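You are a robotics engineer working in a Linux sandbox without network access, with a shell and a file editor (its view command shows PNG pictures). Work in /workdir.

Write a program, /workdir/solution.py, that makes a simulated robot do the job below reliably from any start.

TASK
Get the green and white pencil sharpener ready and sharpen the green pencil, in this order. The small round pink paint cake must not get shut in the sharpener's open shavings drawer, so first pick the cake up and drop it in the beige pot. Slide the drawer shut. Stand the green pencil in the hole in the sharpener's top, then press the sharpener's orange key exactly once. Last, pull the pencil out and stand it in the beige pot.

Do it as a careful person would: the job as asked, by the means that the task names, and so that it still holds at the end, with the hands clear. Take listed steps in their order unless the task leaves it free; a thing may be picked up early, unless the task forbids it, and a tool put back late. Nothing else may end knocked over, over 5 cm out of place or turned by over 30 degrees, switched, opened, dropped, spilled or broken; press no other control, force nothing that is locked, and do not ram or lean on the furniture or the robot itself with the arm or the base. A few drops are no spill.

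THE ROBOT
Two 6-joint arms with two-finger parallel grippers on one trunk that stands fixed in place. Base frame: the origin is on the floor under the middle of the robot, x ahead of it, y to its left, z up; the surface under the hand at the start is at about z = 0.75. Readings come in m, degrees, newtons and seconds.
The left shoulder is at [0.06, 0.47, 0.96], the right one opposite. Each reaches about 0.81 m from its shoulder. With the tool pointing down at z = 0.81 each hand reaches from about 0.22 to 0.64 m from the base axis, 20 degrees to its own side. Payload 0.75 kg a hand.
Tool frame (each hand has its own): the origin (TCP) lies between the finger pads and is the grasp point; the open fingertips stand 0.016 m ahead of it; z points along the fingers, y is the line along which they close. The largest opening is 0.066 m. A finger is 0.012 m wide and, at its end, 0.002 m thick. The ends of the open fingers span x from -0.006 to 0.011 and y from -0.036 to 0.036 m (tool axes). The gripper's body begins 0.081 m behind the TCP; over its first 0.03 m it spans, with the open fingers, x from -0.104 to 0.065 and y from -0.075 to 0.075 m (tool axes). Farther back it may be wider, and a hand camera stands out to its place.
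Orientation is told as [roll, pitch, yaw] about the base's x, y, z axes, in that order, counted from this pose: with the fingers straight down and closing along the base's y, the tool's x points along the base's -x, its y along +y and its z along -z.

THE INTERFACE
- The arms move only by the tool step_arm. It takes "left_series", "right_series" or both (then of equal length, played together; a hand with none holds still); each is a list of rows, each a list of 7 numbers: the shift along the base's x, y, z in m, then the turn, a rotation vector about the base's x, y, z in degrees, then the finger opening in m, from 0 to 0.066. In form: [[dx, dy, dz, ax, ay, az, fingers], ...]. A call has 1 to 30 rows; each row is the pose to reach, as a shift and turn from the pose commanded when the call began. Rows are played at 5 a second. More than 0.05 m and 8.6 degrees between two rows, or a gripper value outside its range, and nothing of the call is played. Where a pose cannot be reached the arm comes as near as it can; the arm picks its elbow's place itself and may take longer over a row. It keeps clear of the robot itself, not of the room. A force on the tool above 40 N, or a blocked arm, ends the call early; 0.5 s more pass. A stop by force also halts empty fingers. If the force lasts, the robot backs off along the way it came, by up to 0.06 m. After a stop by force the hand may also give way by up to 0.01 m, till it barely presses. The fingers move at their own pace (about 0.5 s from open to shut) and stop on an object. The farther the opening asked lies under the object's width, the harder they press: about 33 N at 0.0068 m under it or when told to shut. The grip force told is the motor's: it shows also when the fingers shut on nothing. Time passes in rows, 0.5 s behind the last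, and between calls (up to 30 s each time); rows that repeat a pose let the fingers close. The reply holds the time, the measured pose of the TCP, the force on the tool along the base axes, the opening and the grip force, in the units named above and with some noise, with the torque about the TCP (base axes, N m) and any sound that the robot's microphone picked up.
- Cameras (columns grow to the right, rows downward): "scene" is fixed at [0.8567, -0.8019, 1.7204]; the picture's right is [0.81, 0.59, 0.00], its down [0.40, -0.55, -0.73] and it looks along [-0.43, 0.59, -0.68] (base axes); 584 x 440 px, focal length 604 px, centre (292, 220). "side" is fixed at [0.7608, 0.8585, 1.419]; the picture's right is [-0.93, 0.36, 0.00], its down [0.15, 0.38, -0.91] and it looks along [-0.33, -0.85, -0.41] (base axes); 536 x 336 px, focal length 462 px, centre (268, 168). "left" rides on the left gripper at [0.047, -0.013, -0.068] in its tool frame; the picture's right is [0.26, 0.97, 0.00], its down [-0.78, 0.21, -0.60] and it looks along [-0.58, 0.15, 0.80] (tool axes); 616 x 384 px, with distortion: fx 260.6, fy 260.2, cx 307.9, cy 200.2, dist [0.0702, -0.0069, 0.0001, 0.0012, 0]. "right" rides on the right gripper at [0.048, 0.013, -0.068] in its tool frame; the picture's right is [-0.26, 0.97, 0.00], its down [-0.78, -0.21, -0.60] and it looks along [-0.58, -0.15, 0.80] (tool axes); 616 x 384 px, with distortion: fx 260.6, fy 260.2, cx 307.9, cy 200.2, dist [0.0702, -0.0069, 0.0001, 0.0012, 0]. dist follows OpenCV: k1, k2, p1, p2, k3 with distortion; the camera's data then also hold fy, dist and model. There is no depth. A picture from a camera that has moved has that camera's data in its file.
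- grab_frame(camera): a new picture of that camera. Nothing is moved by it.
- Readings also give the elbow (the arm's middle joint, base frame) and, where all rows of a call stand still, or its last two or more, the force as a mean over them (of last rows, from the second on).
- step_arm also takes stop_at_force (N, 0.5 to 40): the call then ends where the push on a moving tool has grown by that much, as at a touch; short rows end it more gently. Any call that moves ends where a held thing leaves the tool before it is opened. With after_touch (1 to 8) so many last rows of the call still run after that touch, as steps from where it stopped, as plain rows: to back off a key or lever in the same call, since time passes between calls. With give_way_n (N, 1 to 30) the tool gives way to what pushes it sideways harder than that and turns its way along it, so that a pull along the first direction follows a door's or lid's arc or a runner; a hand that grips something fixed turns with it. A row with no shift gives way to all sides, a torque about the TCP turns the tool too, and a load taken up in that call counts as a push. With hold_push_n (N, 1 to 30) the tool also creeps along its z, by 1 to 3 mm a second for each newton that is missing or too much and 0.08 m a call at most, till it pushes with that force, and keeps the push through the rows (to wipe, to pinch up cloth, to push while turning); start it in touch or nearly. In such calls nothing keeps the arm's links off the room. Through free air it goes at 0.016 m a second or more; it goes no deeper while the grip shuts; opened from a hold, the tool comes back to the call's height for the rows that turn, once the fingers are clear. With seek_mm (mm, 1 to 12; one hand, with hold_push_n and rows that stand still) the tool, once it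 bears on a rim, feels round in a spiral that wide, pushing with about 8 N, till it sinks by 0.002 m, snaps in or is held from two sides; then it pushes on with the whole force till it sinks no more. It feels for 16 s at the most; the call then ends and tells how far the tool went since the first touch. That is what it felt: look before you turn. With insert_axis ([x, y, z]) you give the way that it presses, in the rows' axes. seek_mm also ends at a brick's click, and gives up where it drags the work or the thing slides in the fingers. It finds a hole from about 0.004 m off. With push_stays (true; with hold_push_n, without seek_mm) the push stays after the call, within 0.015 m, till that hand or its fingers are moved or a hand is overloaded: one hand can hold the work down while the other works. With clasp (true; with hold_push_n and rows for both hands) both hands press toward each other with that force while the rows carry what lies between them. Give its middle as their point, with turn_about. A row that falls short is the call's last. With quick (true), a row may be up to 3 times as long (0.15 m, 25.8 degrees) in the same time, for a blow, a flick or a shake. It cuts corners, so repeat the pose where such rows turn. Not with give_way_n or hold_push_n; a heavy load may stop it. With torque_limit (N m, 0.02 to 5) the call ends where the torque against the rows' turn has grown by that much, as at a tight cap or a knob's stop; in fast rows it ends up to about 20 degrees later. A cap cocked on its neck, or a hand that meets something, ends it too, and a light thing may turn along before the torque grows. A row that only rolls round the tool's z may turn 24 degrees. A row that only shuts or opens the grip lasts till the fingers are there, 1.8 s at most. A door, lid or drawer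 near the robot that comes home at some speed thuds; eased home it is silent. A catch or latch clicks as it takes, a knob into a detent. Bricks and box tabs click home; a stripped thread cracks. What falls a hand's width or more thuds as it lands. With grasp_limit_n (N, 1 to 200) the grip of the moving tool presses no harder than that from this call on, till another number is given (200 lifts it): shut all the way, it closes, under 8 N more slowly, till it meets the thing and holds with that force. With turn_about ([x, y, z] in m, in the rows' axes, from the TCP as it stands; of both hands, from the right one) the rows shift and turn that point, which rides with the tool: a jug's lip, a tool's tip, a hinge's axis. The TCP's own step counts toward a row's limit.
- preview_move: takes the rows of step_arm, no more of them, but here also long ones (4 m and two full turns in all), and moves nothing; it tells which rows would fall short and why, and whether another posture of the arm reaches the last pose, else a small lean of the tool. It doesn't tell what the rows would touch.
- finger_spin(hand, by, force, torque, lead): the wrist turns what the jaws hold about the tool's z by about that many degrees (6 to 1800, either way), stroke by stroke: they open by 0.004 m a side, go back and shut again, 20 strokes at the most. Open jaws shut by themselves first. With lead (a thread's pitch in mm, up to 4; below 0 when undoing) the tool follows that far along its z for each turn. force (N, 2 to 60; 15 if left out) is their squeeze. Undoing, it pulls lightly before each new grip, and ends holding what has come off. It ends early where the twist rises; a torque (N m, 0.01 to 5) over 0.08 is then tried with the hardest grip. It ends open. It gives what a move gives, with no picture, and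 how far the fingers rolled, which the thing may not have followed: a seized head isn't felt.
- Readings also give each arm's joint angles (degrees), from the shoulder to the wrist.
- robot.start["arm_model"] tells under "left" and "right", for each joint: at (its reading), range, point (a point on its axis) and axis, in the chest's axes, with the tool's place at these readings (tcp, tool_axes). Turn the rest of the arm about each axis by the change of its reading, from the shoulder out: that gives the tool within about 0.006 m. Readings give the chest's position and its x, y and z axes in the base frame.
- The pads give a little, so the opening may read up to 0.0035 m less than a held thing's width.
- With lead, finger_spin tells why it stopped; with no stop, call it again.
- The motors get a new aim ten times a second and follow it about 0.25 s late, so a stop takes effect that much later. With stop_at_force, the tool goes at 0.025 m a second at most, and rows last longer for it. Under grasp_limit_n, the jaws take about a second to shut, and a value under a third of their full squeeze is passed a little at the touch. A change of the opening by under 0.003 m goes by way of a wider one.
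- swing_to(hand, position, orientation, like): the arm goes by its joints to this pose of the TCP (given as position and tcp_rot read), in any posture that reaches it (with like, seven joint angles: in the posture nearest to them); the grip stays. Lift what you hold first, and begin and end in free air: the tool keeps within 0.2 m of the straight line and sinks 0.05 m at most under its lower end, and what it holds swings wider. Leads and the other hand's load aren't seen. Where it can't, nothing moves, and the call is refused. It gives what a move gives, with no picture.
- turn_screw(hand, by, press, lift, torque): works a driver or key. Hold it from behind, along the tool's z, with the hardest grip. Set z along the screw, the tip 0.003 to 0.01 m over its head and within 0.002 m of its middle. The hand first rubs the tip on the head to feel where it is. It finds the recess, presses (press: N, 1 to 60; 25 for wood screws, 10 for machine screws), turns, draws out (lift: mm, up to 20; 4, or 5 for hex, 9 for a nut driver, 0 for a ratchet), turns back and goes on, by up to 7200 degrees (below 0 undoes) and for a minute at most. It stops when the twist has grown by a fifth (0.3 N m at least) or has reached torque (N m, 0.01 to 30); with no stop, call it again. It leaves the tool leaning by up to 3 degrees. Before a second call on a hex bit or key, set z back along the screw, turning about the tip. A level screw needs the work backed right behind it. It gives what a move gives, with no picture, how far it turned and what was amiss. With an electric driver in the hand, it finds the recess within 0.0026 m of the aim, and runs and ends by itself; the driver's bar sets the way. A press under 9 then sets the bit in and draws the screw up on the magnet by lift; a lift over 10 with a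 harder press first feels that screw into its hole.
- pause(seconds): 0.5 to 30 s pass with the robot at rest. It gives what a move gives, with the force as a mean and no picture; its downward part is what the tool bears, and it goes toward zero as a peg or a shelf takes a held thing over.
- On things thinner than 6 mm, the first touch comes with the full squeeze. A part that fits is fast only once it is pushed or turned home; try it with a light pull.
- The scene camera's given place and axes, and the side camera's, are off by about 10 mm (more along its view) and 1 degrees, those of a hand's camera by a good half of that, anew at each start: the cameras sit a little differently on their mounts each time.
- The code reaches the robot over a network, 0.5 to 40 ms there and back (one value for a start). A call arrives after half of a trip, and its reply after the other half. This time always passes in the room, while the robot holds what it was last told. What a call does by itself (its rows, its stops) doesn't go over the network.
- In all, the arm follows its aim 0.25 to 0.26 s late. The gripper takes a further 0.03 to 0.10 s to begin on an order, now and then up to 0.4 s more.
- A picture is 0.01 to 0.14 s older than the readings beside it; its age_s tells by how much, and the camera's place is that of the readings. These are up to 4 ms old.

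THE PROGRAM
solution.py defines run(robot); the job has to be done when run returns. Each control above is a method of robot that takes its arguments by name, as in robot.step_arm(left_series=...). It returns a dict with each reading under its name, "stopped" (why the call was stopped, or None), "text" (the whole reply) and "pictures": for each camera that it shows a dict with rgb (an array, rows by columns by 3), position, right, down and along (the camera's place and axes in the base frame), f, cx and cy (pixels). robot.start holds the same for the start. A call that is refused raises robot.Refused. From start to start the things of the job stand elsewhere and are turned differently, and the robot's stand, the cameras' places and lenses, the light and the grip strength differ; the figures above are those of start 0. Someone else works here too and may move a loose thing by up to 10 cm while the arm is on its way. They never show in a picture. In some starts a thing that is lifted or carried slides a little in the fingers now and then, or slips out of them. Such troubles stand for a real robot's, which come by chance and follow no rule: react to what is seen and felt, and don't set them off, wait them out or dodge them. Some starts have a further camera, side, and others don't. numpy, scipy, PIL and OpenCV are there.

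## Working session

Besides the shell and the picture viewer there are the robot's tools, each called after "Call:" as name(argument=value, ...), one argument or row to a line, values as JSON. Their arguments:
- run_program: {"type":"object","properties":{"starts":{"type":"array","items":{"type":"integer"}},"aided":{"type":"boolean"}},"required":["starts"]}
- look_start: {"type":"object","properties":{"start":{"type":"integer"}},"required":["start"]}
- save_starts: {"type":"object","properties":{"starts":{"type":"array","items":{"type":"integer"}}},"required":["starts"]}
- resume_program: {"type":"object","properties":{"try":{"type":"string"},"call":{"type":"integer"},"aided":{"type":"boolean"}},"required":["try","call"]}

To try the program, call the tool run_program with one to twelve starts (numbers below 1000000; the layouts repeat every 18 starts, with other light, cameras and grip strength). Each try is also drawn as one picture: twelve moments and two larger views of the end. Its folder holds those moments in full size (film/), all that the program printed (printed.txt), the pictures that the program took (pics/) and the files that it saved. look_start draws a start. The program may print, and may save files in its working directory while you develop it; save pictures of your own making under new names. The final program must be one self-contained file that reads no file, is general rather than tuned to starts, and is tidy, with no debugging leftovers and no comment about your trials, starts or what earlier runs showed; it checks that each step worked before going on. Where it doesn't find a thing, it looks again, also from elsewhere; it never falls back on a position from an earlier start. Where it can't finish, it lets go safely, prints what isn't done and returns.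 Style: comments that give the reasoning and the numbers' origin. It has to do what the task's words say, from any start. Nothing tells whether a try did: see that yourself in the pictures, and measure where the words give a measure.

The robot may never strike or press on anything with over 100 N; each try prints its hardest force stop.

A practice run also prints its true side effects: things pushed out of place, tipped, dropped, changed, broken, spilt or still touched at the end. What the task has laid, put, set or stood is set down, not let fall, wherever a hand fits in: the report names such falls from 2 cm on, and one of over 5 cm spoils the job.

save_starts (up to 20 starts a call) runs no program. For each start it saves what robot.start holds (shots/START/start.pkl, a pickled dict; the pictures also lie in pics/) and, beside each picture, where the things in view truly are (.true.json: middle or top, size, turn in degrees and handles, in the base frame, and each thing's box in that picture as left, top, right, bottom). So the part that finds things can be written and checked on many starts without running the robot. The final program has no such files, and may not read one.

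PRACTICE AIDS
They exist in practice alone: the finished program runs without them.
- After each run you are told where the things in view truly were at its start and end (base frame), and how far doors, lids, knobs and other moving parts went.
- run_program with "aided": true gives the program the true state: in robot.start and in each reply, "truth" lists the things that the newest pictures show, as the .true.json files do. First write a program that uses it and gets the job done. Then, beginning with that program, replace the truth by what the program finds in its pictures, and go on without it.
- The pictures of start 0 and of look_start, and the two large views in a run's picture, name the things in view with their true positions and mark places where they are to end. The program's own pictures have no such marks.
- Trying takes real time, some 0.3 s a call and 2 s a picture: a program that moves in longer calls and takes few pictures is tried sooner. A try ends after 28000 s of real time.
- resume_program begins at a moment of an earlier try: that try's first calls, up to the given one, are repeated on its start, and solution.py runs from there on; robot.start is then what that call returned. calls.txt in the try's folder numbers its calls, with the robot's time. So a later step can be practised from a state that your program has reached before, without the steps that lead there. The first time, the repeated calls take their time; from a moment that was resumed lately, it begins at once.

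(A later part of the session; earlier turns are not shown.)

```bash
cd /workdir && cat src/e_* src/f_*
```

```text
# ----------------------------------------------------------------------------
# Finding the things. Their sizes are measured on the things themselves.
# ----------------------------------------------------------------------------
TABLE = 0.75
WORK_LOW, WORK_HIGH = np.array([0.14, -0.52, TABLE]), np.array([0.80, 0.28, 1.15])   # what the hands can reach

CAKE_RADIUS, CAKE_HEIGHT, PAINT_RADIUS = 0.021, 0.012, 0.018      # the paint lies in a white pan
POT_RADIUS, POT_INNER, POT_RIM, POT_FLOOR = 0.040, 0.036, 0.850, 0.756
PENCIL_LENGTH, PENCIL_RADIUS, PENCIL_CONE = 0.170, 0.0035, 0.0175  # green but for the bare wood cone
SHARPENER_TOP, TOP_RADIUS, HOLE_BOTTOM, HOLE_RADIUS = 0.866, 0.038, 0.823, 0.0055
KEY_OFFSET, KEY_TOP, KEY_TRAVEL = 0.028, 0.872, 0.003             # the key is on the drawer's side of the hole
TAB_END, TAB_LENGTH, TAB_TOP = 0.066, 0.012, 0.783                # the shut drawer's white tab, from the hole

Pencil = namedtuple("Pencil", "tip along")      # `along` points from the tip to the blunt end
Sharpener = namedtuple("Sharpener", "hole front drawer")    # `drawer`: how far it stands out along `front`


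def in_workspace(points):
    return ((points > WORK_LOW) & (points < WORK_HIGH)).all(-1)


def channels(view):
    return np.moveaxis(view.rgb.astype(np.float32), -1, 0)


def nearest_to_rays(origins, rays):
    across = np.eye(3) - rays[:, :, None] * rays[:, None, :]
    return np.linalg.solve(across.sum(0) + 1e-9 * np.eye(3), (across @ origins[..., None]).sum(0))[:, 0]


# -- the cake ------------------------------------------------------------------
def pinkness(view):
    red, green, blue = channels(view)
    return (np.minimum(red, blue) - green) / (red + 20.0)     # paint 0.3 to 0.4; the red ink pad is under 0.15


def whiteness(view):
    red, _, blue = channels(view)
    return blue / np.percentile(blue, 99.5) * (blue > 0.8 * red)


def round_spots(view, image, least):
    """The ray and the solid angle of each whole, elliptic patch in which the image exceeds `least`."""
    spots = []
    for outline in cv2.findContours((image > least).astype(np.uint8), cv2.RETR_EXTERNAL, cv2.CHAIN_APPROX_NONE)[0]:
        if len(outline) < 16 or outline.min() == 0 or (outline.max(0) + 1 >= image.shape[::-1]).any():
            continue
        rays = view.rays(outline[:, 0])
        ray = unit(rays.mean(0))
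        flat = (rays / (rays @ ray)[:, None] @ shortest_turn(UP, ray))[:, :2].astype(np.float32) * view.f
        middle, size, _ = cv2.fitEllipse(flat)
        if abs(cv2.contourArea(flat) / (np.pi / 4.0 * size[0] * size[1] + 1e-9) - 1.0) < 0.06:
            # The outline runs through the middle of the outermost pixels.
            spots.append((shortest_turn(UP, ray) @ unit([*middle, view.f]),
                          np.pi / 4.0 * (size[0] + 0.7) * (size[1] + 0.7) / view.f ** 2))
    return spots


def find_cake(views, height=None):
    """The middle of the cake's top: from two pictures or more, or from one if its height is known.

    A cake that has fallen on its face shows its white pan instead of the paint.
    """
    for colour, least, radius in ((pinkness, 0.17, PAINT_RADIUS), (whiteness, 0.75, CAKE_RADIUS)):
        spots = [(view.pos, *spot) for view in views for spot in round_spots(view, colour(view), least)]
        if not spots:
            continue
        origins, rays, angles = (np.array(column) for column in zip(*spots))
        if height is None:
            guesses = [nearest_to_rays(origins[[a, b]], rays[[a, b]]) for a in range(len(spots)) for b in range(a)
                       if norm(origins[a] - origins[b]) > 0.05]
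        else:
            guesses = origins + rays * ((height - origins[:, 2:]) / np.minimum(rays[:, 2:], -0.02))
        best = np.zeros(len(spots), bool)
        for top in guesses:
            distance = np.linalg.norm(top - origins, axis=1)
            size = np.sqrt(angles * distance ** 2 / (np.pi * np.abs(rays[:, 2]) + 1e-9)) / radius
            agree = (np.linalg.norm(np.cross(top - origins, rays), axis=1) < 0.003) & (np.abs(size - 1.0) < 0.2)
            if in_workspace(top) and top[2] < POT_RIM and agree.sum() > best.sum():
                best, found = agree, top
        if height is not None and best.any():
            return found
        if best.sum() >= 2:
            return nearest_to_rays(origins[best], rays[best])
    return None


# -- the pot and the sharpener: circles at known heights -------------------------
def rings(flat, radius, count=24):
    """For each pixel, the values at `count` places on a circle round it."""
    pad = int(radius) + 1
    wide = np.pad(flat, pad, constant_values=np.nan)
    corners = pad + np.round([radius * level(angle)[:2] for angle in np.arange(count) * 360.0 / count]).astype(int)
    return np.array([wide[i:i + flat.shape[0], j:j + flat.shape[1]] for i, j in corners])


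def brighter(flat, step, bright, dark, contrast=0.08):
    """The share of a circle on which the ring of one radius is brighter than the other, less the opposite."""
    first, second = rings(flat, bright / step), rings(flat, dark / step)
    return np.nan_to_num(np.clip((first - second) / (contrast * (first + 0.05)), -1.0, 1.0)).mean(0)


def best_place(views, z, score, step, near=None, within=0.006):
    """The place at height z where score(flat picture, step) is best over all pictures, and that sum."""
    low, high = (WORK_LOW - 0.04, WORK_HIGH + 0.04) if near is None else (near - within - 0.045, near + within + 0.045)
    grid = plane_grid((low[0], high[0]), (low[1], high[1]), z, step)
    total = np.zeros(grid.shape[:2], np.float32)
    for view in views:
        blue = channels(view)[2]        # the weave is orange, so pale things stand out best in blue
        flat = view.sample(grid, blue / np.percentile(blue, 99.5), outside=np.nan)
        seen = np.isfinite(flat)
        if seen.any():
            part = find_objects(seen.astype(np.uint8))[0]
            total[part] += np.maximum(score(flat[part], step), 0.0)
    if near is not None:
        total *= np.abs(grid - near).max(-1) <= within
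    return grid[np.unravel_index(total.argmax(), total.shape)], total.max()


def find_pot(views):
    """The middle of the pot's rim, which is paler than the smooth wall inside it and than most outside it."""
    def rim(flat, step, contrast):
        radius = (POT_RADIUS + POT_INNER) / 2.0
        return np.minimum(brighter(flat, step, radius, radius - 0.005, contrast),
                          brighter(flat, step, radius, radius + 0.005, contrast) + 0.3)

    def mouth(flat, step):
        wall = rings(flat, (POT_INNER - 0.005) / step)
        rough = np.nan_to_num(np.abs(wall - np.roll(wall, 1, 0))).mean(0) / (np.nan_to_num(wall).mean(0) + 0.05)
        # The whole rim scores 1 and the weave by chance up to 0.8, but its roughness is 0.4 and the wall's 0.15.
        return rim(flat, step, 0.08) - np.maximum(rough - 0.2, 0.0) - 0.65

    place, score = best_place(views, POT_RIM, mouth, 0.0015)
    if score < 0.12:
        return None
    return best_place(views, POT_RIM, lambda flat, step: rim(flat, step, 0.3), 0.0007, place)[0]


def pot_is_at(view, pot):
    """Whether the pot's pale outline is where it was. This holds up from low angles, where the rim is lost."""
    away = pot - view.pos
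    edge = np.degrees(np.arccos(max(-POT_RADIUS / (norm(away[:2]) + 1e-6), -1.0)))
    # The outline as (angle, height): the far side of the rim, the two flanks and the near side of the foot.
    outline = [(angle, 1.0) for angle in np.linspace(-edge, edge, 14)]
    if edge < 180.0:
        outline += product((-edge, edge), np.linspace(-0.7, 0.7, 5))
        outline += [(angle, -1.0) for angle in np.linspace(edge, 360.0 - edge, 8)[1:-1]]
    shifts = plane_grid((-0.024, 0.025), (-0.024, 0.025), 0.0, 0.0015).reshape(-1, 3)
    blue = channels(view)[2]
    smooth = cv2.morphologyEx(blue, cv2.MORPH_OPEN, np.ones((5, 5))) / np.percentile(blue, 99.5)   # weave goes dark
    half = (POT_RIM - TABLE - 0.004) / 2.0      # its foot is rounded

    def shell(more):
        points = [(POT_RADIUS + more) * level(heading(away) + angle) + (height * (half + more) - half) * UP
                  for angle, height in outline]
        return view.sample(pot + shifts[:, None] + points, smooth, np.nan)

    score = np.nan_to_num(np.clip((shell(-0.002) - shell(0.002)) / 0.2, -1.0, 1.0)).mean(1)
    return score.max() > 0.6 and norm(shifts[score > score.max() - 0.03].mean(0)) < 0.005


def find_cake_in_pot(view, pot):
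    """Where the cake lies in the pot, from a picture taken down into it: by its paint, or else by its pan."""
    top = POT_FLOOR + CAKE_HEIGHT
    floor = plane_grid((pot[0] - POT_INNER, pot[0] + POT_INNER), (pot[1] - POT_INNER, pot[1] + POT_INNER), top, 0.001)
    red, green, _ = channels(view)
    # In the pot's shade the paint is dark red and scores 0.6 here; the beige walls stay under 0.3.
    paint = view.sample(floor, (red - green) / (red + 10.0)) > 0.42
    paint &= np.linalg.norm((floor - pot)[..., :2], axis=-1) < POT_INNER
    if paint.sum() > 100:
        return floor[paint].mean(0)

    def pan(flat, step):
        return brighter(flat, step, CAKE_RADIUS - 0.0015, CAKE_RADIUS + 0.002)

    place, score = best_place([view], top, pan, 0.001, at_height(pot, top), POT_INNER - CAKE_RADIUS)
    return place if score > 0.65 else None


def find_hole(views, near=None):
    """The middle of the sharpener's top: a grey spot with nothing but white for 2 cm round it."""
    def spot(flat, step):
        white = np.minimum(*((rings(flat, radius / step) > 0.7).mean(0) for radius in (0.010, 0.018)))
        grey = brighter(flat, step, HOLE_RADIUS + 0.002, HOLE_RADIUS - 0.002)
        return grey * np.clip((white - 0.6) / 0.2, 0.0, 1.0) - 0.4

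    # The lit side of the hole is as white as the top, so the top's edge tells the middle better.
    def edge(flat, step):
        return np.maximum(brighter(flat, step, TOP_RADIUS - 0.001, TOP_RADIUS + 0.001, 0.5), 0.0) ** 2

    place, score = best_place(views, SHARPENER_TOP, spot, 0.0015, near, 0.012)
    return best_place(views, SHARPENER_TOP, edge, 0.0004, place)[0] if score > 0.25 else None


def find_key(views, hole):
    """The horizontal direction from the hole to the orange key, which is the way the drawer opens."""
    angles = np.arange(0.0, 360.0, 1.0)
    ways = np.array([level(angle) for angle in angles])
    points = at_height(hole, KEY_TOP - 0.003) + ways[:, None] * (KEY_OFFSET + np.linspace(-0.004, 0.004, 5))[:, None]
    total = np.zeros(len(angles))
    for view in views:
        red, _, blue = channels(view)
        orange = view.sample(points, np.clip((red - blue) / (red + 1.0) - 0.1, 0.0, 0.2) * (red > 0.6 * red.max()))
        if np.median(view.sample(points, whiteness(view))) > 0.7:
            total += orange.mean(1)
    total = uniform_filter(total, 28, mode="wrap")      # the key spans 28 degrees
    return ways[total.argmax()] if total.max() > 0.05 else None


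def find_drawer(views, hole, front):
    """How far the drawer stands out, and the direction `front` made more exact; by its white tab."""
    out = np.arange(0.04, 0.14, 0.0005)
    side = np.arange(-0.03, 0.0301, 0.0005)
    grid = at_height(hole, TAB_TOP) + out[:, None, None] * front + side[:, None] * np.cross(UP, front)
    total = np.zeros(grid.shape[:2])
    length, half = int(TAB_LENGTH / 0.0005), 26     # the tab is 0.026 m wide
    for view in views:
        white = np.clip(view.sample(grid, whiteness(view)), 0.3, 0.8) - 0.3
        tab = np.roll(uniform_filter(white, (length - 4, 2 * half - 4)), length // 2, 0)
        before = np.roll(uniform_filter(white, (8, 2 * half - 4)), -6, 0)
        beside = np.roll(uniform_filter(white, (length - 4, 8)), length // 2, 0)
        beside = np.maximum(np.roll(beside, half + 6, 1), np.roll(beside, -half - 6, 1))
        total += np.maximum(2.0 * tab - before - beside, 0.0) ** 2 * view.shows(grid, 3)
    total *= ((out > TAB_END - 0.008) & (out < TAB_END + 0.062))[:, None] & (np.abs(side) < 0.012)
    i, j = np.unravel_index(total.argmax(), total.shape)
    if total[i, j] < 0.25:
        return None
    return out[i] - TAB_END, unit(at_height(grid[i, j] - hole, 0.0))


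def find_sharpener(views, near=None):
    hole = find_hole(views, near)
    front = None if hole is None else find_key(views, hole)
    drawer = None if front is None else find_drawer(views, hole, front)
    return drawer and Sharpener(hole, drawer[1], drawer[0])


# -- the pencil ------------------------------------------------------------------
GREEN = 0.22        # greenness of the pencil is 0.3 to 0.6, that of the teal sharpener under 0.2


def is_lying(pencil):
    return abs(pencil.along[2]) < 0.35


def greenness(view):
    red, green, blue = channels(view)
    return np.maximum(green - np.maximum(red, blue), 0.0) / (green + 20.0)


def green_points(views, images):
    """Points in space that are green in two pictures or more, with the number of pictures."""
    masks = [(image > GREEN).astype(np.uint8) for image in images]
    points, votes = [], []
    for view, mask in zip(views, masks):
        inside = cv2.distanceTransform(mask, cv2.DIST_L2, 3)
        ridge = np.argwhere((inside > 0) & (inside >= cv2.dilate(inside, np.ones((3, 3)))))[:, ::-1]
        if len(ridge) == 0:
            continue
        rays = view.rays(ridge[::len(ridge) // 40 + 1])
        tries = view.pos + rays[:, None] * np.arange(1.5, 0.05, -0.002)[:, None]     # of equals, the lowest wins
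        within, count = in_workspace(tries), np.zeros(tries.shape[:2])
        if not within.any():
            continue
        for other, other_mask in zip(views, masks):
            if norm(other.pos - view.pos) > 0.04:
                count += other.sample(tries, other_mask) * within
        points += list(tries[np.arange(len(rays)), count.argmax(1)][count.max(1) > 0])
        votes += list(count.max(1)[count.max(1) > 0])
    return np.array(points), np.array(votes)


def fit_green_line(views, images, middle, along, scatter):
    """Moves a line onto the middle of the green stripe in all pictures; None if they do not fix it."""
    stations, offsets = np.arange(-0.1, 0.1, 0.005), np.linspace(-0.01, 0.01, 41)
    origins, rays, normals = [], [], []
    for view, image in zip(views, images):
        normal = unit(np.cross(along, middle - view.pos))
        grid = middle + stations[:, None, None] * along + offsets[:, None] * normal
        green = view.sample(grid, image)
        weight = np.clip(green - 0.3 * GREEN, 0.0, 0.7 * GREEN)
        width = weight.sum(1) / (0.7 * GREEN) * (offsets[1] - offsets[0])
        whole = view.shows(grid).all(1) & (green.max(1) > GREEN) & (width > 0.004) & (width < 0.011)
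        if whole.sum() >= 4:
            centres = (grid * weight[..., None]).sum(1)[whole] / weight.sum(1)[whole, None]
            origins += [view.pos] * len(centres)
            rays += list(centres - view.pos)
            normals.append(normal)
    if len(normals) < 2 or np.abs(np.array(normals) @ np.array(normals).T).min() > np.cos(np.radians(15.0)):
        return None
    across = shortest_turn(UP, along)[:, :2]

    def misses(x):
        normal = np.cross(rays, along + across @ x[2:])
        distance = ((np.array(origins) - middle - across @ x[:2]) * normal).sum(1) / np.linalg.norm(normal, axis=1)
        return distance / scatter

    x = least_squares(misses, np.zeros(4), loss="cauchy", x_scale=[0.001, 0.001, 0.01, 0.01]).x
    return middle + across @ x[:2], unit(along + across @ x[2:])


def find_green_stick(views):
    """The two ends of as much of the pencil's green as can be seen, wherever it is."""
    images = [greenness(view) for view in views]
    points, votes = green_points(views, images)
    if len(points) < 10:
        return None
    random, best = np.random.default_rng(0), np.zeros(len(points), bool)
    for a, b in random.choice(points, (300, 2), p=votes / votes.sum()):
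        if norm(a - b) > 0.03:
            near = np.linalg.norm(np.cross(points - a, unit(b - a)), axis=1) < 0.005
            near &= np.linalg.norm(points - a, axis=1) < PENCIL_LENGTH
            best = near if votes[near].sum() > votes[best].sum() else best
    if best.sum() < 8:
        return None
    line = points[best].mean(0), np.linalg.svd(points[best] - points[best].mean(0), full_matrices=False)[2][0]
    for scatter in (0.004, 0.0015, 0.0006, 0.0004):     # ever stricter with stripes that do not fit
        line = line and fit_green_line(views, images, *line, scatter)
    if line is None:
        return None
    axis = line[0] + np.arange(-0.17, 0.17, 0.001)[:, None] * line[1]
    # A picture taken along the pencil smears its ends, so it does not count here.
    green = [view.sample(axis[None], image)[0] * (20.0 < angle_between(line[0] - view.pos, line[1]) < 160.0)
             for view, image in zip(views, images)]
    # Fingers may hide up to 4 cm of it.
    runs = label(binary_closing(binary_opening(np.max(green, 0) > GREEN, np.ones(3)), np.ones(41)))[0]
    if not runs.any():
        return None
    ends = axis[runs == np.bincount(runs)[1:].argmax() + 1][[0, -1]]
    return ends if 0.05 < norm(ends[1] - ends[0]) < PENCIL_LENGTH else None


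def cone_score(views, end, outward):
    """How much paler it is just beyond this end of the green than to either side, summed over pictures."""
    total = 0.0
    for view in views:
        beside = unit(np.cross(outward, end - view.pos))
        grid = end + np.linspace(0.002, 0.008, 7)[:, None, None] * outward + np.arange(-9, 10)[:, None] * 0.001 * beside
        if view.shows(grid).all() and view.sample(np.array([[end - 0.004 * outward]]), greenness(view))[0, 0] > GREEN:
            blue = np.log(view.sample(grid, channels(view)[2]) + 20.0)
            total += blue[:, 8:11].mean() - np.percentile(np.c_[blue[:, :5], blue[:, -5:]], 70)
    return total


def find_pencil(views):
    """The pencil, lying with its cone in sight or standing in something."""
    ends = find_green_stick(views)
    if ends is None:
        return None
    ends = ends[np.argsort(ends[:, 2])]
    along = unit(ends[1] - ends[0])
    # The cone scores about 0.4 a picture, the weave -0.1.
    lower, upper = cone_score(views, ends[0], -along), cone_score(views, ends[1], along)
    if along[2] > 0.6:
        return Pencil(ends[1] - along * PENCIL_LENGTH, along)
    if norm(ends[1] - ends[0]) < 0.1 or max(lower, upper) < 0.5 or abs(lower - upper) < 1.0:
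        return None
    return Pencil(ends[0] - along * PENCIL_CONE, along) if lower > upper else Pencil(ends[1] + along * PENCIL_CONE, -along)


def pencil_is_at(view, pencil, grip):
    """Whether a close picture shows the pencil still lying on its line, and green round the grip point."""
    green = greenness(view)
    pixels = np.argwhere(green > 1.3 * GREEN)[::5, ::-1]
    round_grip = view.sample((grip + np.linspace(-0.015, 0.015, 13)[:, None] * pencil.along)[None], green)
    if len(pixels) == 0 or (round_grip > GREEN).mean() < 0.5:
        return False
    # For each green ray: how far it misses the pencil's line, and where along the pencil.
    rays, offset = view.rays(pixels), view.pos - pencil.tip
    normal = np.cross(rays, pencil.along)
    miss = np.abs(normal @ offset) / np.linalg.norm(normal, axis=1)
    station = (np.cross(rays, offset) * normal).sum(1) / (normal ** 2).sum(1)
    on_pencil = (miss < (0.0055 if is_lying(pencil) else 0.008)) & (station > PENCIL_CONE - 0.008) & (station < PENCIL_LENGTH + 0.008)
    return on_pencil.sum() > 0.93 * (miss < 0.02).sum()


# ----------------------------------------------------------------------------
# What the arms have to keep clear of
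# ----------------------------------------------------------------------------
SLAB_AHEAD, SLAB_TOP = 0.125, 0.84      # the plate that carries the arms ends this far ahead of the shoulders
CLUTTER_LOW, CLUTTER_SHAPE, VOXEL = np.array([0.25, -0.7, TABLE + 0.01]), (60, 100, 15), 0.01


def rectangle_distance(x, y, x_range, half_width):
    """Signed distance in the plane from a rectangle that is symmetric in y."""
    dx, dy = np.maximum(x_range[0] - x, x - x_range[1]), np.abs(y) - half_width
    return np.hypot(np.maximum(dx, 0.0), np.maximum(dy, 0.0)) + np.minimum(np.maximum(dx, dy), 0.0)


class Room:
    """The things of the job as exact shapes, and all else as far as the pictures outline it."""

    def __init__(self):
        self.slab = 0.06 + SLAB_AHEAD
        self.cake = self.pot = self.sharpener = self.pencil = None
        self.voxels = CLUTTER_LOW + VOXEL * np.moveaxis(np.indices(CLUTTER_SHAPE), 0, -1)
        self.empty = np.zeros(CLUTTER_SHAPE, bool)
        self.table_end = -np.inf
        self.to_clutter = None

    def _uprights(self, points):
        """For each upright shape: its name, the points' distances from its outline, and its top."""
        def round_distance(centre):
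            return np.linalg.norm((points - centre)[..., :2], axis=-1)

        yield "slab", points[..., 0] - self.slab, SLAB_TOP
        if self.cake is not None:
            yield "cake", round_distance(self.cake) - CAKE_RADIUS, self.cake[2]
        if self.pot is not None:
            yield "pot", np.abs(round_distance(self.pot) - POT_RADIUS + 0.002) - 0.002, POT_RIM
        if self.sharpener is not None:
            hole, front, drawer = self.sharpener
            x, y = (points - hole) @ front, (points - hole) @ np.cross(UP, front)
            yield "body", rectangle_distance(x, y, (-0.05, 0.05), 0.042), 0.825
            yield "top", round_distance(hole) - TOP_RADIUS, SHARPENER_TOP
            yield "key", round_distance(hole + KEY_OFFSET * front) - 0.007, KEY_TOP
            yield "drawer", np.abs(rectangle_distance(x, y, (0.0, 0.053 + drawer), 0.034)) - 0.001, 0.793
            yield "tab", rectangle_distance(x - drawer, y, (TAB_END - TAB_LENGTH, TAB_END), 0.014), TAB_TOP

    def gap(self, centres, radii, skip=()):
        """The least room that a set of balls has, leaving out the things named in `skip`."""
        z = centres[..., 2]
        distance = z - TABLE
        distance[..., :TIP_BALLS] += 0.02
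        for name, beside, top in self._uprights(centres):
            if name not in skip:
                distance = np.minimum(distance, np.hypot(np.maximum(beside, 0.0), np.maximum(z - top, 0.0)))
        if self.pencil is not None and "pencil" not in skip:
            tip, along = self.pencil
            nearest = tip + np.clip((centres - tip) @ along, 0.0, PENCIL_LENGTH)[..., None] * along
            distance = np.minimum(distance, np.linalg.norm(centres - nearest, axis=-1) - PENCIL_RADIUS)
        return (distance - radii).min(-1)

    def carve(self, weave, view):
        """Space through which a picture shows bare weave is empty."""
        self.empty |= weave.shows_bare(view, self.voxels)
        columns = np.nonzero(view.bare.any(0))[0] + MAP_FIRST[1] + weave.origin[1]
        self.table_end = max(self.table_end, columns.max() * WEAVE_PITCH[1] - 0.02)
        self.to_clutter = None

    def clutter(self, centres, radii):
        """How deep, in voxels, a set of balls reaches into space that was not seen to be empty."""
        if self.to_clutter is None:
            doubtful = ~self.empty & (self.voxels[..., 1] < self.table_end)
            for name, beside, _ in self._uprights(self.voxels[:, :, :1]):
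                doubtful &= beside > (POT_INNER if name in ("pot", "drawer") else 0.015)
            doubtful = np.pad(binary_opening(doubtful, np.ones((2, 2, 1))), 6)
            self.to_clutter = distance_transform_edt(~doubtful) * VOXEL + (not doubtful.any())
        index = np.round((centres - CLUTTER_LOW) / VOXEL).astype(int) + 6
        index = np.clip(index, 0, np.array(self.to_clutter.shape) - 1)
        return np.maximum(radii + VOXEL - self.to_clutter[tuple(np.moveaxis(index, -1, 0))], 0.0).sum(-1) / VOXEL
```

```bash
cd /workdir && cat src/g_*; cat dev/tail.py
```

```text
# ----------------------------------------------------------------------------
# Choosing poses and routes
# ----------------------------------------------------------------------------
MIRROR = {"right": np.ones(6), "left": np.array([-1, 1, 1, -1, 1, -1])}
PARKED = np.array([12.0, -21.0, 104.0, 0.0, 97.0, 12.0])     # the right hand high up beside the work
BACK_OFF = 0.045        # the last stretch to a thing is straight, and begins this far from it
CAKE_OPENING, PENCIL_OPENING = 0.058, 0.022     # 8 mm of play to each side
NO_WAY_ON = 20.0        # cost of a grasp that only serves to lay the thing down where it is handier

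Choice = namedtuple("Choice", "cost arm pos axes")


def cheapest(choices):
    best = min(choices, key=lambda choice: choice.cost, default=None)
    return best if best is not None and np.isfinite(best.cost) else None


def best_of(arm, pos, axes, cost):
    k = int(np.argmin(cost))
    return Choice(cost[k], arm, pos[k], axes[k])


def yaws_and_tilts(tilts, rolls=(0.0,)):
    """Tool axes for all headings with these tilts and rolls, and the tilt of each."""
    options = [(yaw, tilt, roll) for yaw in range(-180, 180, 10) for tilt in tilts for roll in rolls]
    return (np.array([tool_axes(yaw, tilt) @ rot_z(roll) for yaw, tilt, roll in options]),
            np.array(options)[:, 1])


def tip_corner(axes, width, way, higher=0.0):
    """In the tool frame, the corner of the fingers that leads when they go this way, at their ends or `higher`."""
    lead = np.clip((way @ axes) / 0.05, -1.0, 1.0)      # an edge square to the way leads with its middle
    size = np.array([TIP_HALF_WIDTH, width / 2.0 + 0.002]) + FLARE * higher
    return lead * np.r_[size, 0.0] + [0.0, 0.0, TIP_AHEAD - higher]


def down_to(pos, axes, width, floor):
    """These poses raised or lowered till the fingertips are at the height `floor`."""
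    pos = pos.copy()
    pos[..., 2] = floor - (axes[..., 2, :] * tip_corner(axes, width, -UP)).sum(-1)
    return pos


def poses_holding(held, target, spins):
    """The tool's poses that put a pencil `held` in the tool frame at `target`, spun about itself."""
    def frame(along, side):
        side = unit(side - along * (side @ along))
        return np.column_stack([along, side, np.cross(along, side)])

    level_side = np.cross(UP + [1e-4, 0.0, 0.0], target.along)
    axes = frame(target.along, level_side) @ _spin(spins, 1, 2) @ frame(held.along, np.array([0.0, 1.0, 0.0])).T
    return target.tip - axes @ held.tip, axes


def pull_out(pencil):
    """The move that takes a standing pencil out of the hole or the pot."""
    lowest = min(pencil.tip[2], pencil.tip[2] + PENCIL_LENGTH * pencil.along[2])
    return pencil.along / pencil.along[2] * max(KEY_TOP + 0.012 - lowest, 0.02)


class Planner:
    """Rates many poses at once by the room that they leave to joint limits and to things."""

    def __init__(self, arms, room):
        self.arms, self.room = arms, room

    def rate(self, arm, axes, *stops, skip=(), loaded=False):
        """The cost of going straight through stops (positions, opening); infinite if it cannot be done."""
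        postures = np.array([arm.kin.inverse(pos, axes) for pos, _ in stops])
        # With a straight wrist the forearm would have to spin; so would it between two unlike postures.
        room = np.minimum(arm.room(postures), np.abs(postures[..., 4]) - 13.0).min(0)
        able = (room > 2.0) & (np.ptp(postures, axis=0).max(-1) < 40.0)
        cost = np.where(able, 2.0 * np.maximum(1.0 - room / 12.0, 0.0) ** 2, np.inf)
        cost += np.abs(postures[0] - arm.q).sum(-1) / 1000.0       # of equals, the nearest
        for q, (_, opening) in zip(postures, stops) if able.any() else ():
            balls = arm.balls(q[able], opening, loaded)
            gap = self.room.gap(*balls, skip)
            cost[able] += np.where(gap > 0.0, 3.0 * np.maximum(1.0 - gap / 0.01, 0.0) ** 2, np.inf)
            cost[able] += 0.15 * self.room.clutter(*balls)
        return cost

    def route(self, arm, goal):
        """A path to this posture; at both ends the arm swings up and outward as far as needed."""
        swings = [np.array([-out, -up, 0.0, 0.0, 0.0, 0.0]) * MIRROR[arm.side]
                  for out, up in ((0, 0), (0, 8), (0, 16), (0, 28), (18, 6), (35, 14))]
        options = [[arm.q + first, *between, goal + last] for first in swings for last in swings
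                   for between in ([], [PARKED * MIRROR[arm.side]])]
        paths = [np.vstack([arm.q] + [arm.joint_path(a, b) for a, b in zip(stops, stops[1:]) if (a != b).any()])
                 for stops in ([arm.q, *waypoints, goal] for waypoints in options)]
        best, lowest = None, np.inf
        for path in sorted(paths, key=len):
            if 0.1 * len(path) > lowest:
                break
            balls = arm.balls(path, arm.width)
            gap = np.minimum(self.room.gap(*balls), arm.gap_to_other(*balls) - 0.005)
            if gap.min() < min(gap[0], gap[-1], 0.005) - 0.002 or arm.room(path).min() < min(arm.room(arm.q), 0.0):
                continue
            cost = (0.1 + (np.maximum(0.03 - gap, 0.0) / 0.01) ** 2 + 0.3 * self.room.clutter(*balls)).sum()
            # Somebody may have moved the pot since the last look, so long ways go over its height.
            low = (balls[0][1:, :, 2] - balls[1]).min(1) < POT_RIM + 0.01
            cost += 30.0 * np.linalg.norm(np.diff(balls[0][:, 0, :2], axis=0), axis=1)[low].sum()
            if len(arm.load):       # what slips out beyond the table's edge is lost
                cost += 10.0 * np.maximum(balls[0][:, 0, 1] - self.room.table_end, 0.0).sum()
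            if cost < lowest:
                best, lowest = path, cost
        if best is None:
            raise Setback("no free route for the %s arm" % arm.side)
        return best

    # -- places to look from ---------------------------------------------------
    def viewpoint(self, arm, target, elevations, unlike, along):
        """A pose from which the camera sees the target past the other arm.

        It is on another side than the eyes `unlike`, and if the target is a stick `along`, sees it from the side.
        """
        camera, camera_axes = arm.camera_in_tool
        sight = unit([-0.3, 0.0, 1.0])      # in the tool frame: just clear of the fingertips
        options = np.array([(azimuth, elevation, spin, distance) for azimuth in range(0, 360, 15)
                            for elevation in elevations for spin in range(0, 360, 45) for distance in (0.22, 0.3)])
        axes = (_spin(options[:, 0], 0, 1) @ _spin(90.0 + options[:, 1], 2, 0) @ _spin(options[:, 2], 0, 1)
                @ shortest_turn(sight, UP))
        rays = axes @ sight
        eyes = target - rays * options[:, 3:]
        pos = eyes - axes @ camera
        # Better are poses that are near and that show much of the weave.
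        cost = self.rate(arm, axes, (pos - 0.015 * UP, OPEN)) + 3.0 * options[:, 3] + (axes @ camera_axes)[:, 2, 2]
        postures = arm.kin.inverse(pos, axes)
        axis = UP if along is None else along
        beside = np.cross(rays, axis)
        size = np.linalg.norm(beside, axis=1) + 1e-6
        cost += 6.0 * np.maximum(0.7 - size, 0.0) * (along is not None)
        for eye in unlike:
            apart = np.linalg.norm(np.cross(beside, unit(np.cross(target - eye, axis))), axis=1) / size
            cost += 3.0 * np.maximum(0.8 - apart, 0.0)
        able = np.isfinite(cost)
        if able.any():
            gap = arm.gap_to_other(*arm.balls(postures[able], OPEN))
            centres, radii = arm.other.balls(arm.other.q, arm.other.width, loaded=False)
            between = np.linspace(target, eyes[able], 12, axis=1)[:, :, None]
            free = (np.linalg.norm(between - centres, axis=-1) - radii).min((1, 2))
            cost[able] += np.where(gap > 0.025, 100.0 * np.maximum(0.025 - free, 0.0), np.inf)
            cost[able] += 25.0 * np.maximum(0.09 - gap, 0.0)
        return best_of(arm, pos, axes, cost)

    # -- the cake ----------------------------------------------------------------
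    def cake_grasp(self):
        """The grasp that is best for taking the cake and for bringing it to the pot."""
        top = self.room.cake
        axes, tilt = yaws_and_tilts(np.arange(-30.0, 46.0, 7.5))
        back = -axes[:, :, 2]
        pos = down_to(top + 0.012 * back, axes, 2.0 * CAKE_RADIUS, top[2] - CAKE_HEIGHT + 0.002)
        choices = []
        for arm in self.arms.values():
            cost = self.rate(arm, axes, (pos + BACK_OFF * back, OPEN), (pos + 0.02 * back, CAKE_OPENING),
                             (pos, CAKE_OPENING), skip=["cake"])
            onward = min(self.cake_release(arm, np.array([0.0, 0.0, 0.012])).cost, NO_WAY_ON)
            choices.append(best_of(arm, pos, axes, cost + (tilt / 35.0) ** 2 + onward))
        return cheapest(choices)

    def cake_release(self, arm, held):
        """As low in the pot's mouth as the fingers fit. `held` is the cake's middle in the tool frame."""
        axes, tilt = yaws_and_tilts(np.arange(-30.0, 76.0, 15.0))
        choices = []
        for height in (-0.01, 0.0, 0.01, 0.025):
            pos = self.room.pot + height * UP - axes @ held
            cost = self.rate(arm, axes, (pos + BACK_OFF * UP, 0.052), (pos, 0.052), skip=["cake"])
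            choices.append(best_of(arm, pos, axes, cost + (tilt / 50.0) ** 2 + 60.0 * height))
        return min(choices, key=lambda choice: choice.cost)

    # -- the pencil --------------------------------------------------------------
    def pencil_put(self, arm, held, places):
        """The best way to bring the held pencil to one of the places (pencil, way in, cost)."""
        spins = np.arange(0.0, 360.0, 7.5)
        pos, axes = (np.concatenate(part) for part in zip(*(poses_holding(held, place[0], spins) for place in places)))
        way_in, extra = (np.repeat([place[k] for place in places], len(spins), axis=0) for k in (1, 2))
        cost = extra + self.rate(arm, axes, (pos - way_in, 0.01), (pos, PENCIL_OPENING),
                                 (pos - BACK_OFF * axes[:, :, 2], PENCIL_OPENING), skip=["pencil"])
        return best_of(arm, pos, axes, cost), places[int(np.argmin(cost)) // len(spins)]

    def pencil_grasp(self, places):
        """The grasp that is best for taking the pencil and for bringing it to one of the places."""
        pencil = self.room.pencil
        lying = is_lying(pencil)
        spins = np.add.outer([0.0, 180.0], np.arange(-21.0, 22.0, 7.0)).ravel() if lying else np.arange(0.0, 360.0, 7.5)
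        options = []
        for arm, reach, pitch, flip in product(self.arms.values(), (0.1, 0.115, 0.13, 0.145),
                                               np.arange(-40.0, 61.0, 10.0), (1.0, -1.0)):
            # The grip is `reach` from the tip; with a pitch above zero the fingers point toward the tip.
            along = -np.array([flip * np.cos(np.radians(pitch)), 0.0, np.sin(np.radians(pitch))])
            held = Pencil(np.array([0.0, 0.0, 0.013 if lying else 0.006]) - reach * along, along)
            pos, axes = poses_holding(held, pencil, spins)
            back = -axes[:, :, 2]
            cost = (pitch / 45.0) ** 2 + ((reach - 0.12) / 0.03) ** 2
            if lying:
                # Aimed 2 mm too low, the soft arm rests its fingertips on the table, below the pencil's middle.
                floor = (pencil.tip + reach * pencil.along)[2] - PENCIL_RADIUS - 0.002
                pos = down_to(pos, axes, 2.0 * PENCIL_RADIUS, floor)
                # Leaning sideways lifts one fingertip over the pencil's middle.
                cost = cost + (axes[:, 2, 1] / 0.22) ** 2 + np.where(back[:, 2] > 0.65, 0.0, np.inf)
            out = pos + (0.02 * back if lying else pull_out(pencil))
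            cost = cost + self.rate(arm, axes, (pos + BACK_OFF * back, OPEN), (pos, PENCIL_OPENING),
                                    (out, PENCIL_OPENING), skip=["pencil"])
            options.append((best_of(arm, pos, axes, cost), held))
        best = None
        for grasp, held in sorted(options, key=lambda option: option[0].cost):
            if grasp.cost >= (np.inf if best is None else best.cost):
                break
            total = grasp._replace(cost=grasp.cost + min(self.pencil_put(grasp.arm, held, places)[0].cost, NO_WAY_ON))
            best = cheapest([total] if best is None else [best, total])
        return best

    def lay_down(self, arm, flat):
        """A free place in both hands' reach for the load, which lies flat when the tool has the axes `flat`."""
        spots = plane_grid((0.33, 0.46), (-0.15, 0.06), TABLE, 0.04).reshape(-1, 3)
        axes = np.repeat(_spin(np.arange(0.0, 360.0, 15.0), 0, 1) @ flat, len(spots), axis=0)
        middle = np.tile(spots, (24, 1))
        pos = down_to(middle - axes @ arm.load[:, :3].mean(0), axes, arm.width, TABLE + 0.002)
        # Things that roll are best left far from the table's edge.
        cost = 20.0 * np.maximum(middle[:, 1] - self.room.table_end + 0.12, 0.0)
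        cost += self.rate(arm, axes, (pos + BACK_OFF * UP, OPEN), (pos + 0.025 * UP, OPEN), loaded=True)
        return cheapest([best_of(arm, pos, axes, cost + self.rate(arm, axes, (pos, arm.width + 0.016)))])

    # -- pushing with the shut fingers ---------------------------------------------
    def poke(self, start, end, skip, higher=0.0):
        """The pose with the fingers' leading corner at `start`, from which it can go on to `end`."""
        way = unit(end - start)
        axes, tilt = yaws_and_tilts(np.arange(0.0, 56.0, 5.0), rolls=(0.0, 90.0, -90.0))
        pos = start - (axes @ tip_corner(axes, 0.0, way, higher)[..., None])[..., 0]
        # Fingers that point across the push would meet the thing with their flanks, not their tips.
        aslant = np.maximum(0.3 - axes[:, :, 2] @ way, 0.0) * 20.0
        return cheapest(best_of(arm, pos, axes, aslant + (tilt / 30.0) ** 2 + self.rate(
            arm, axes, (pos + 0.04 * UP - 0.02 * axes[:, :, 2], OPEN), (pos, 0.0), (pos + end - start, 0.0), skip=skip))
            for arm in self.arms.values())


import pickle,traceback,time
np.set_printoptions(precision=4,suppress=True,linewidth=200)
_run=run;LOG=dict(views=[],events=[]);JOB=[]
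def now():return max(a.reply['time'] for a in JOB[0].arms.values())
def mm(x):return np.round(np.asarray(x)*1e3,1)
def note(*a):
    line='%.0f v%d '%(now(),len(LOG['views']))+' '.join(str(x) for x in a);LOG['events'].append(line);open('notes.txt','a').write(line+'\n')
def hook(cls,name,after=None,before=None):
    f=getattr(cls,name)
    def g(self,*a,**k):
        if before:before(self,*a,**k)
        r=f(self,*a,**k)
        if after:after(self,r,*a,**k)
        return r
    setattr(cls,name,g)
def _look(j,v,arm=None):
    v.cam=arm.side if arm else 'scene';v.q={s:a.q.copy() for s,a in j.arms.items()};v.poses={s:a.pose for s,a in j.arms.items()};v.t=now()
    LOG['views'].append(dict(v.__dict__))
    if not v.located:note('unlocated',v.cam)
hook(Job,'look',_look)
hook(Job,'__init__',lambda j,r,robot:JOB.append(j))
hook(Job,'survey',lambda j,r:note('survey','cake',j.room.cake,'pot',j.room.pot,j.room.sharpener,j.room.pencil))
for n in('drop_cake','shut_drawer','stand_pencil_in_hole','press_key','stand_pencil_in_pot','lay_down'):hook(Job,n,before=lambda j,n=n:note('>>',n))
def _d(c):
    if c is None:return None
    z=c.axes[:,2];return '%s c%.1f t%d h%d'%(c.arm.side[0],c.cost,np.degrees(np.arccos(-z[2])),heading(z)),c.pos
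hook(Job,'approach',before=lambda j,c,o:note('approach',_d(c)))
hook(Job,'take',lambda j,r,g,*a:note('took',mm(g.arm.pose[0]-g.pos),'w',mm(g.arm.width)))
hook(Job,'hold_pencil',lambda j,h,arm,p:note('held',mm(h.tip),h.along,'tip',p.tip,'hole',j.room.sharpener.hole))
hook(Job,'shut_drawer',lambda j,r,**k:note('sharpener',j.room.sharpener))
hook(Job,'update_pot',lambda j,r,v:note('pot',r,j.room.pot))
hook(Job,'see_standing_pencil',lambda j,r,least:note('standing',j.room.pencil))
hook(Arm,'settle',lambda a,r,p,ax,tolerance=0,point=np.zeros(3),**k:note('  settled',a.side[0],mm(a.pose[0]+a.pose[1]@point-p-ax@point)))
def _f0(a,path,**k):a.q0=a.q.copy()
hook(Arm,'follow',lambda a,r,path,**k:open('moves.txt','a').write('%.0f %s n%d want %s err %s push %s F %s w %.1f %s\n'%(now(),a.side[0],len(path),(path[-1]-a.q0).round(2),(a.q-path[-1]).round(2),np.where(path[-1]>a.q0,a.push[1],a.push[0]).round(2),a.reply[a.side+'_force'],a.width*1e3,[t.get('now') for t in a.reply.get('truth',[]) if 'drawer' in t['name'] or 'key' in t['name']])),before=_f0)
_play=Arm._play
def _p(a,aims):
    try:_play(a,aims)
    finally:
        s={k:v for k,v in a.reply.items() if 'heard' in k and v}
        if s:note('SOUND',s)
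Arm._play=_p
_si=Setback.__init__
def _s(self,*a):
    _si(self,*a);note('SETBACK',*a)
Setback.__init__=_s
def run(robot):
    try:_run(robot)
    finally:
        for a in JOB[0].arms.values():note(a.side,a.offsets.round(2),mm(a.kin.shoulder-a.told.shoulder),a.mount.round(1),len(a.shots))
        LOG['weave']=JOB[0].weave.origin;LOG['start']={k:v for k,v in robot.start.items() if k!='pictures'}
        pickle.dump(LOG,open('views.pkl','wb'))
```

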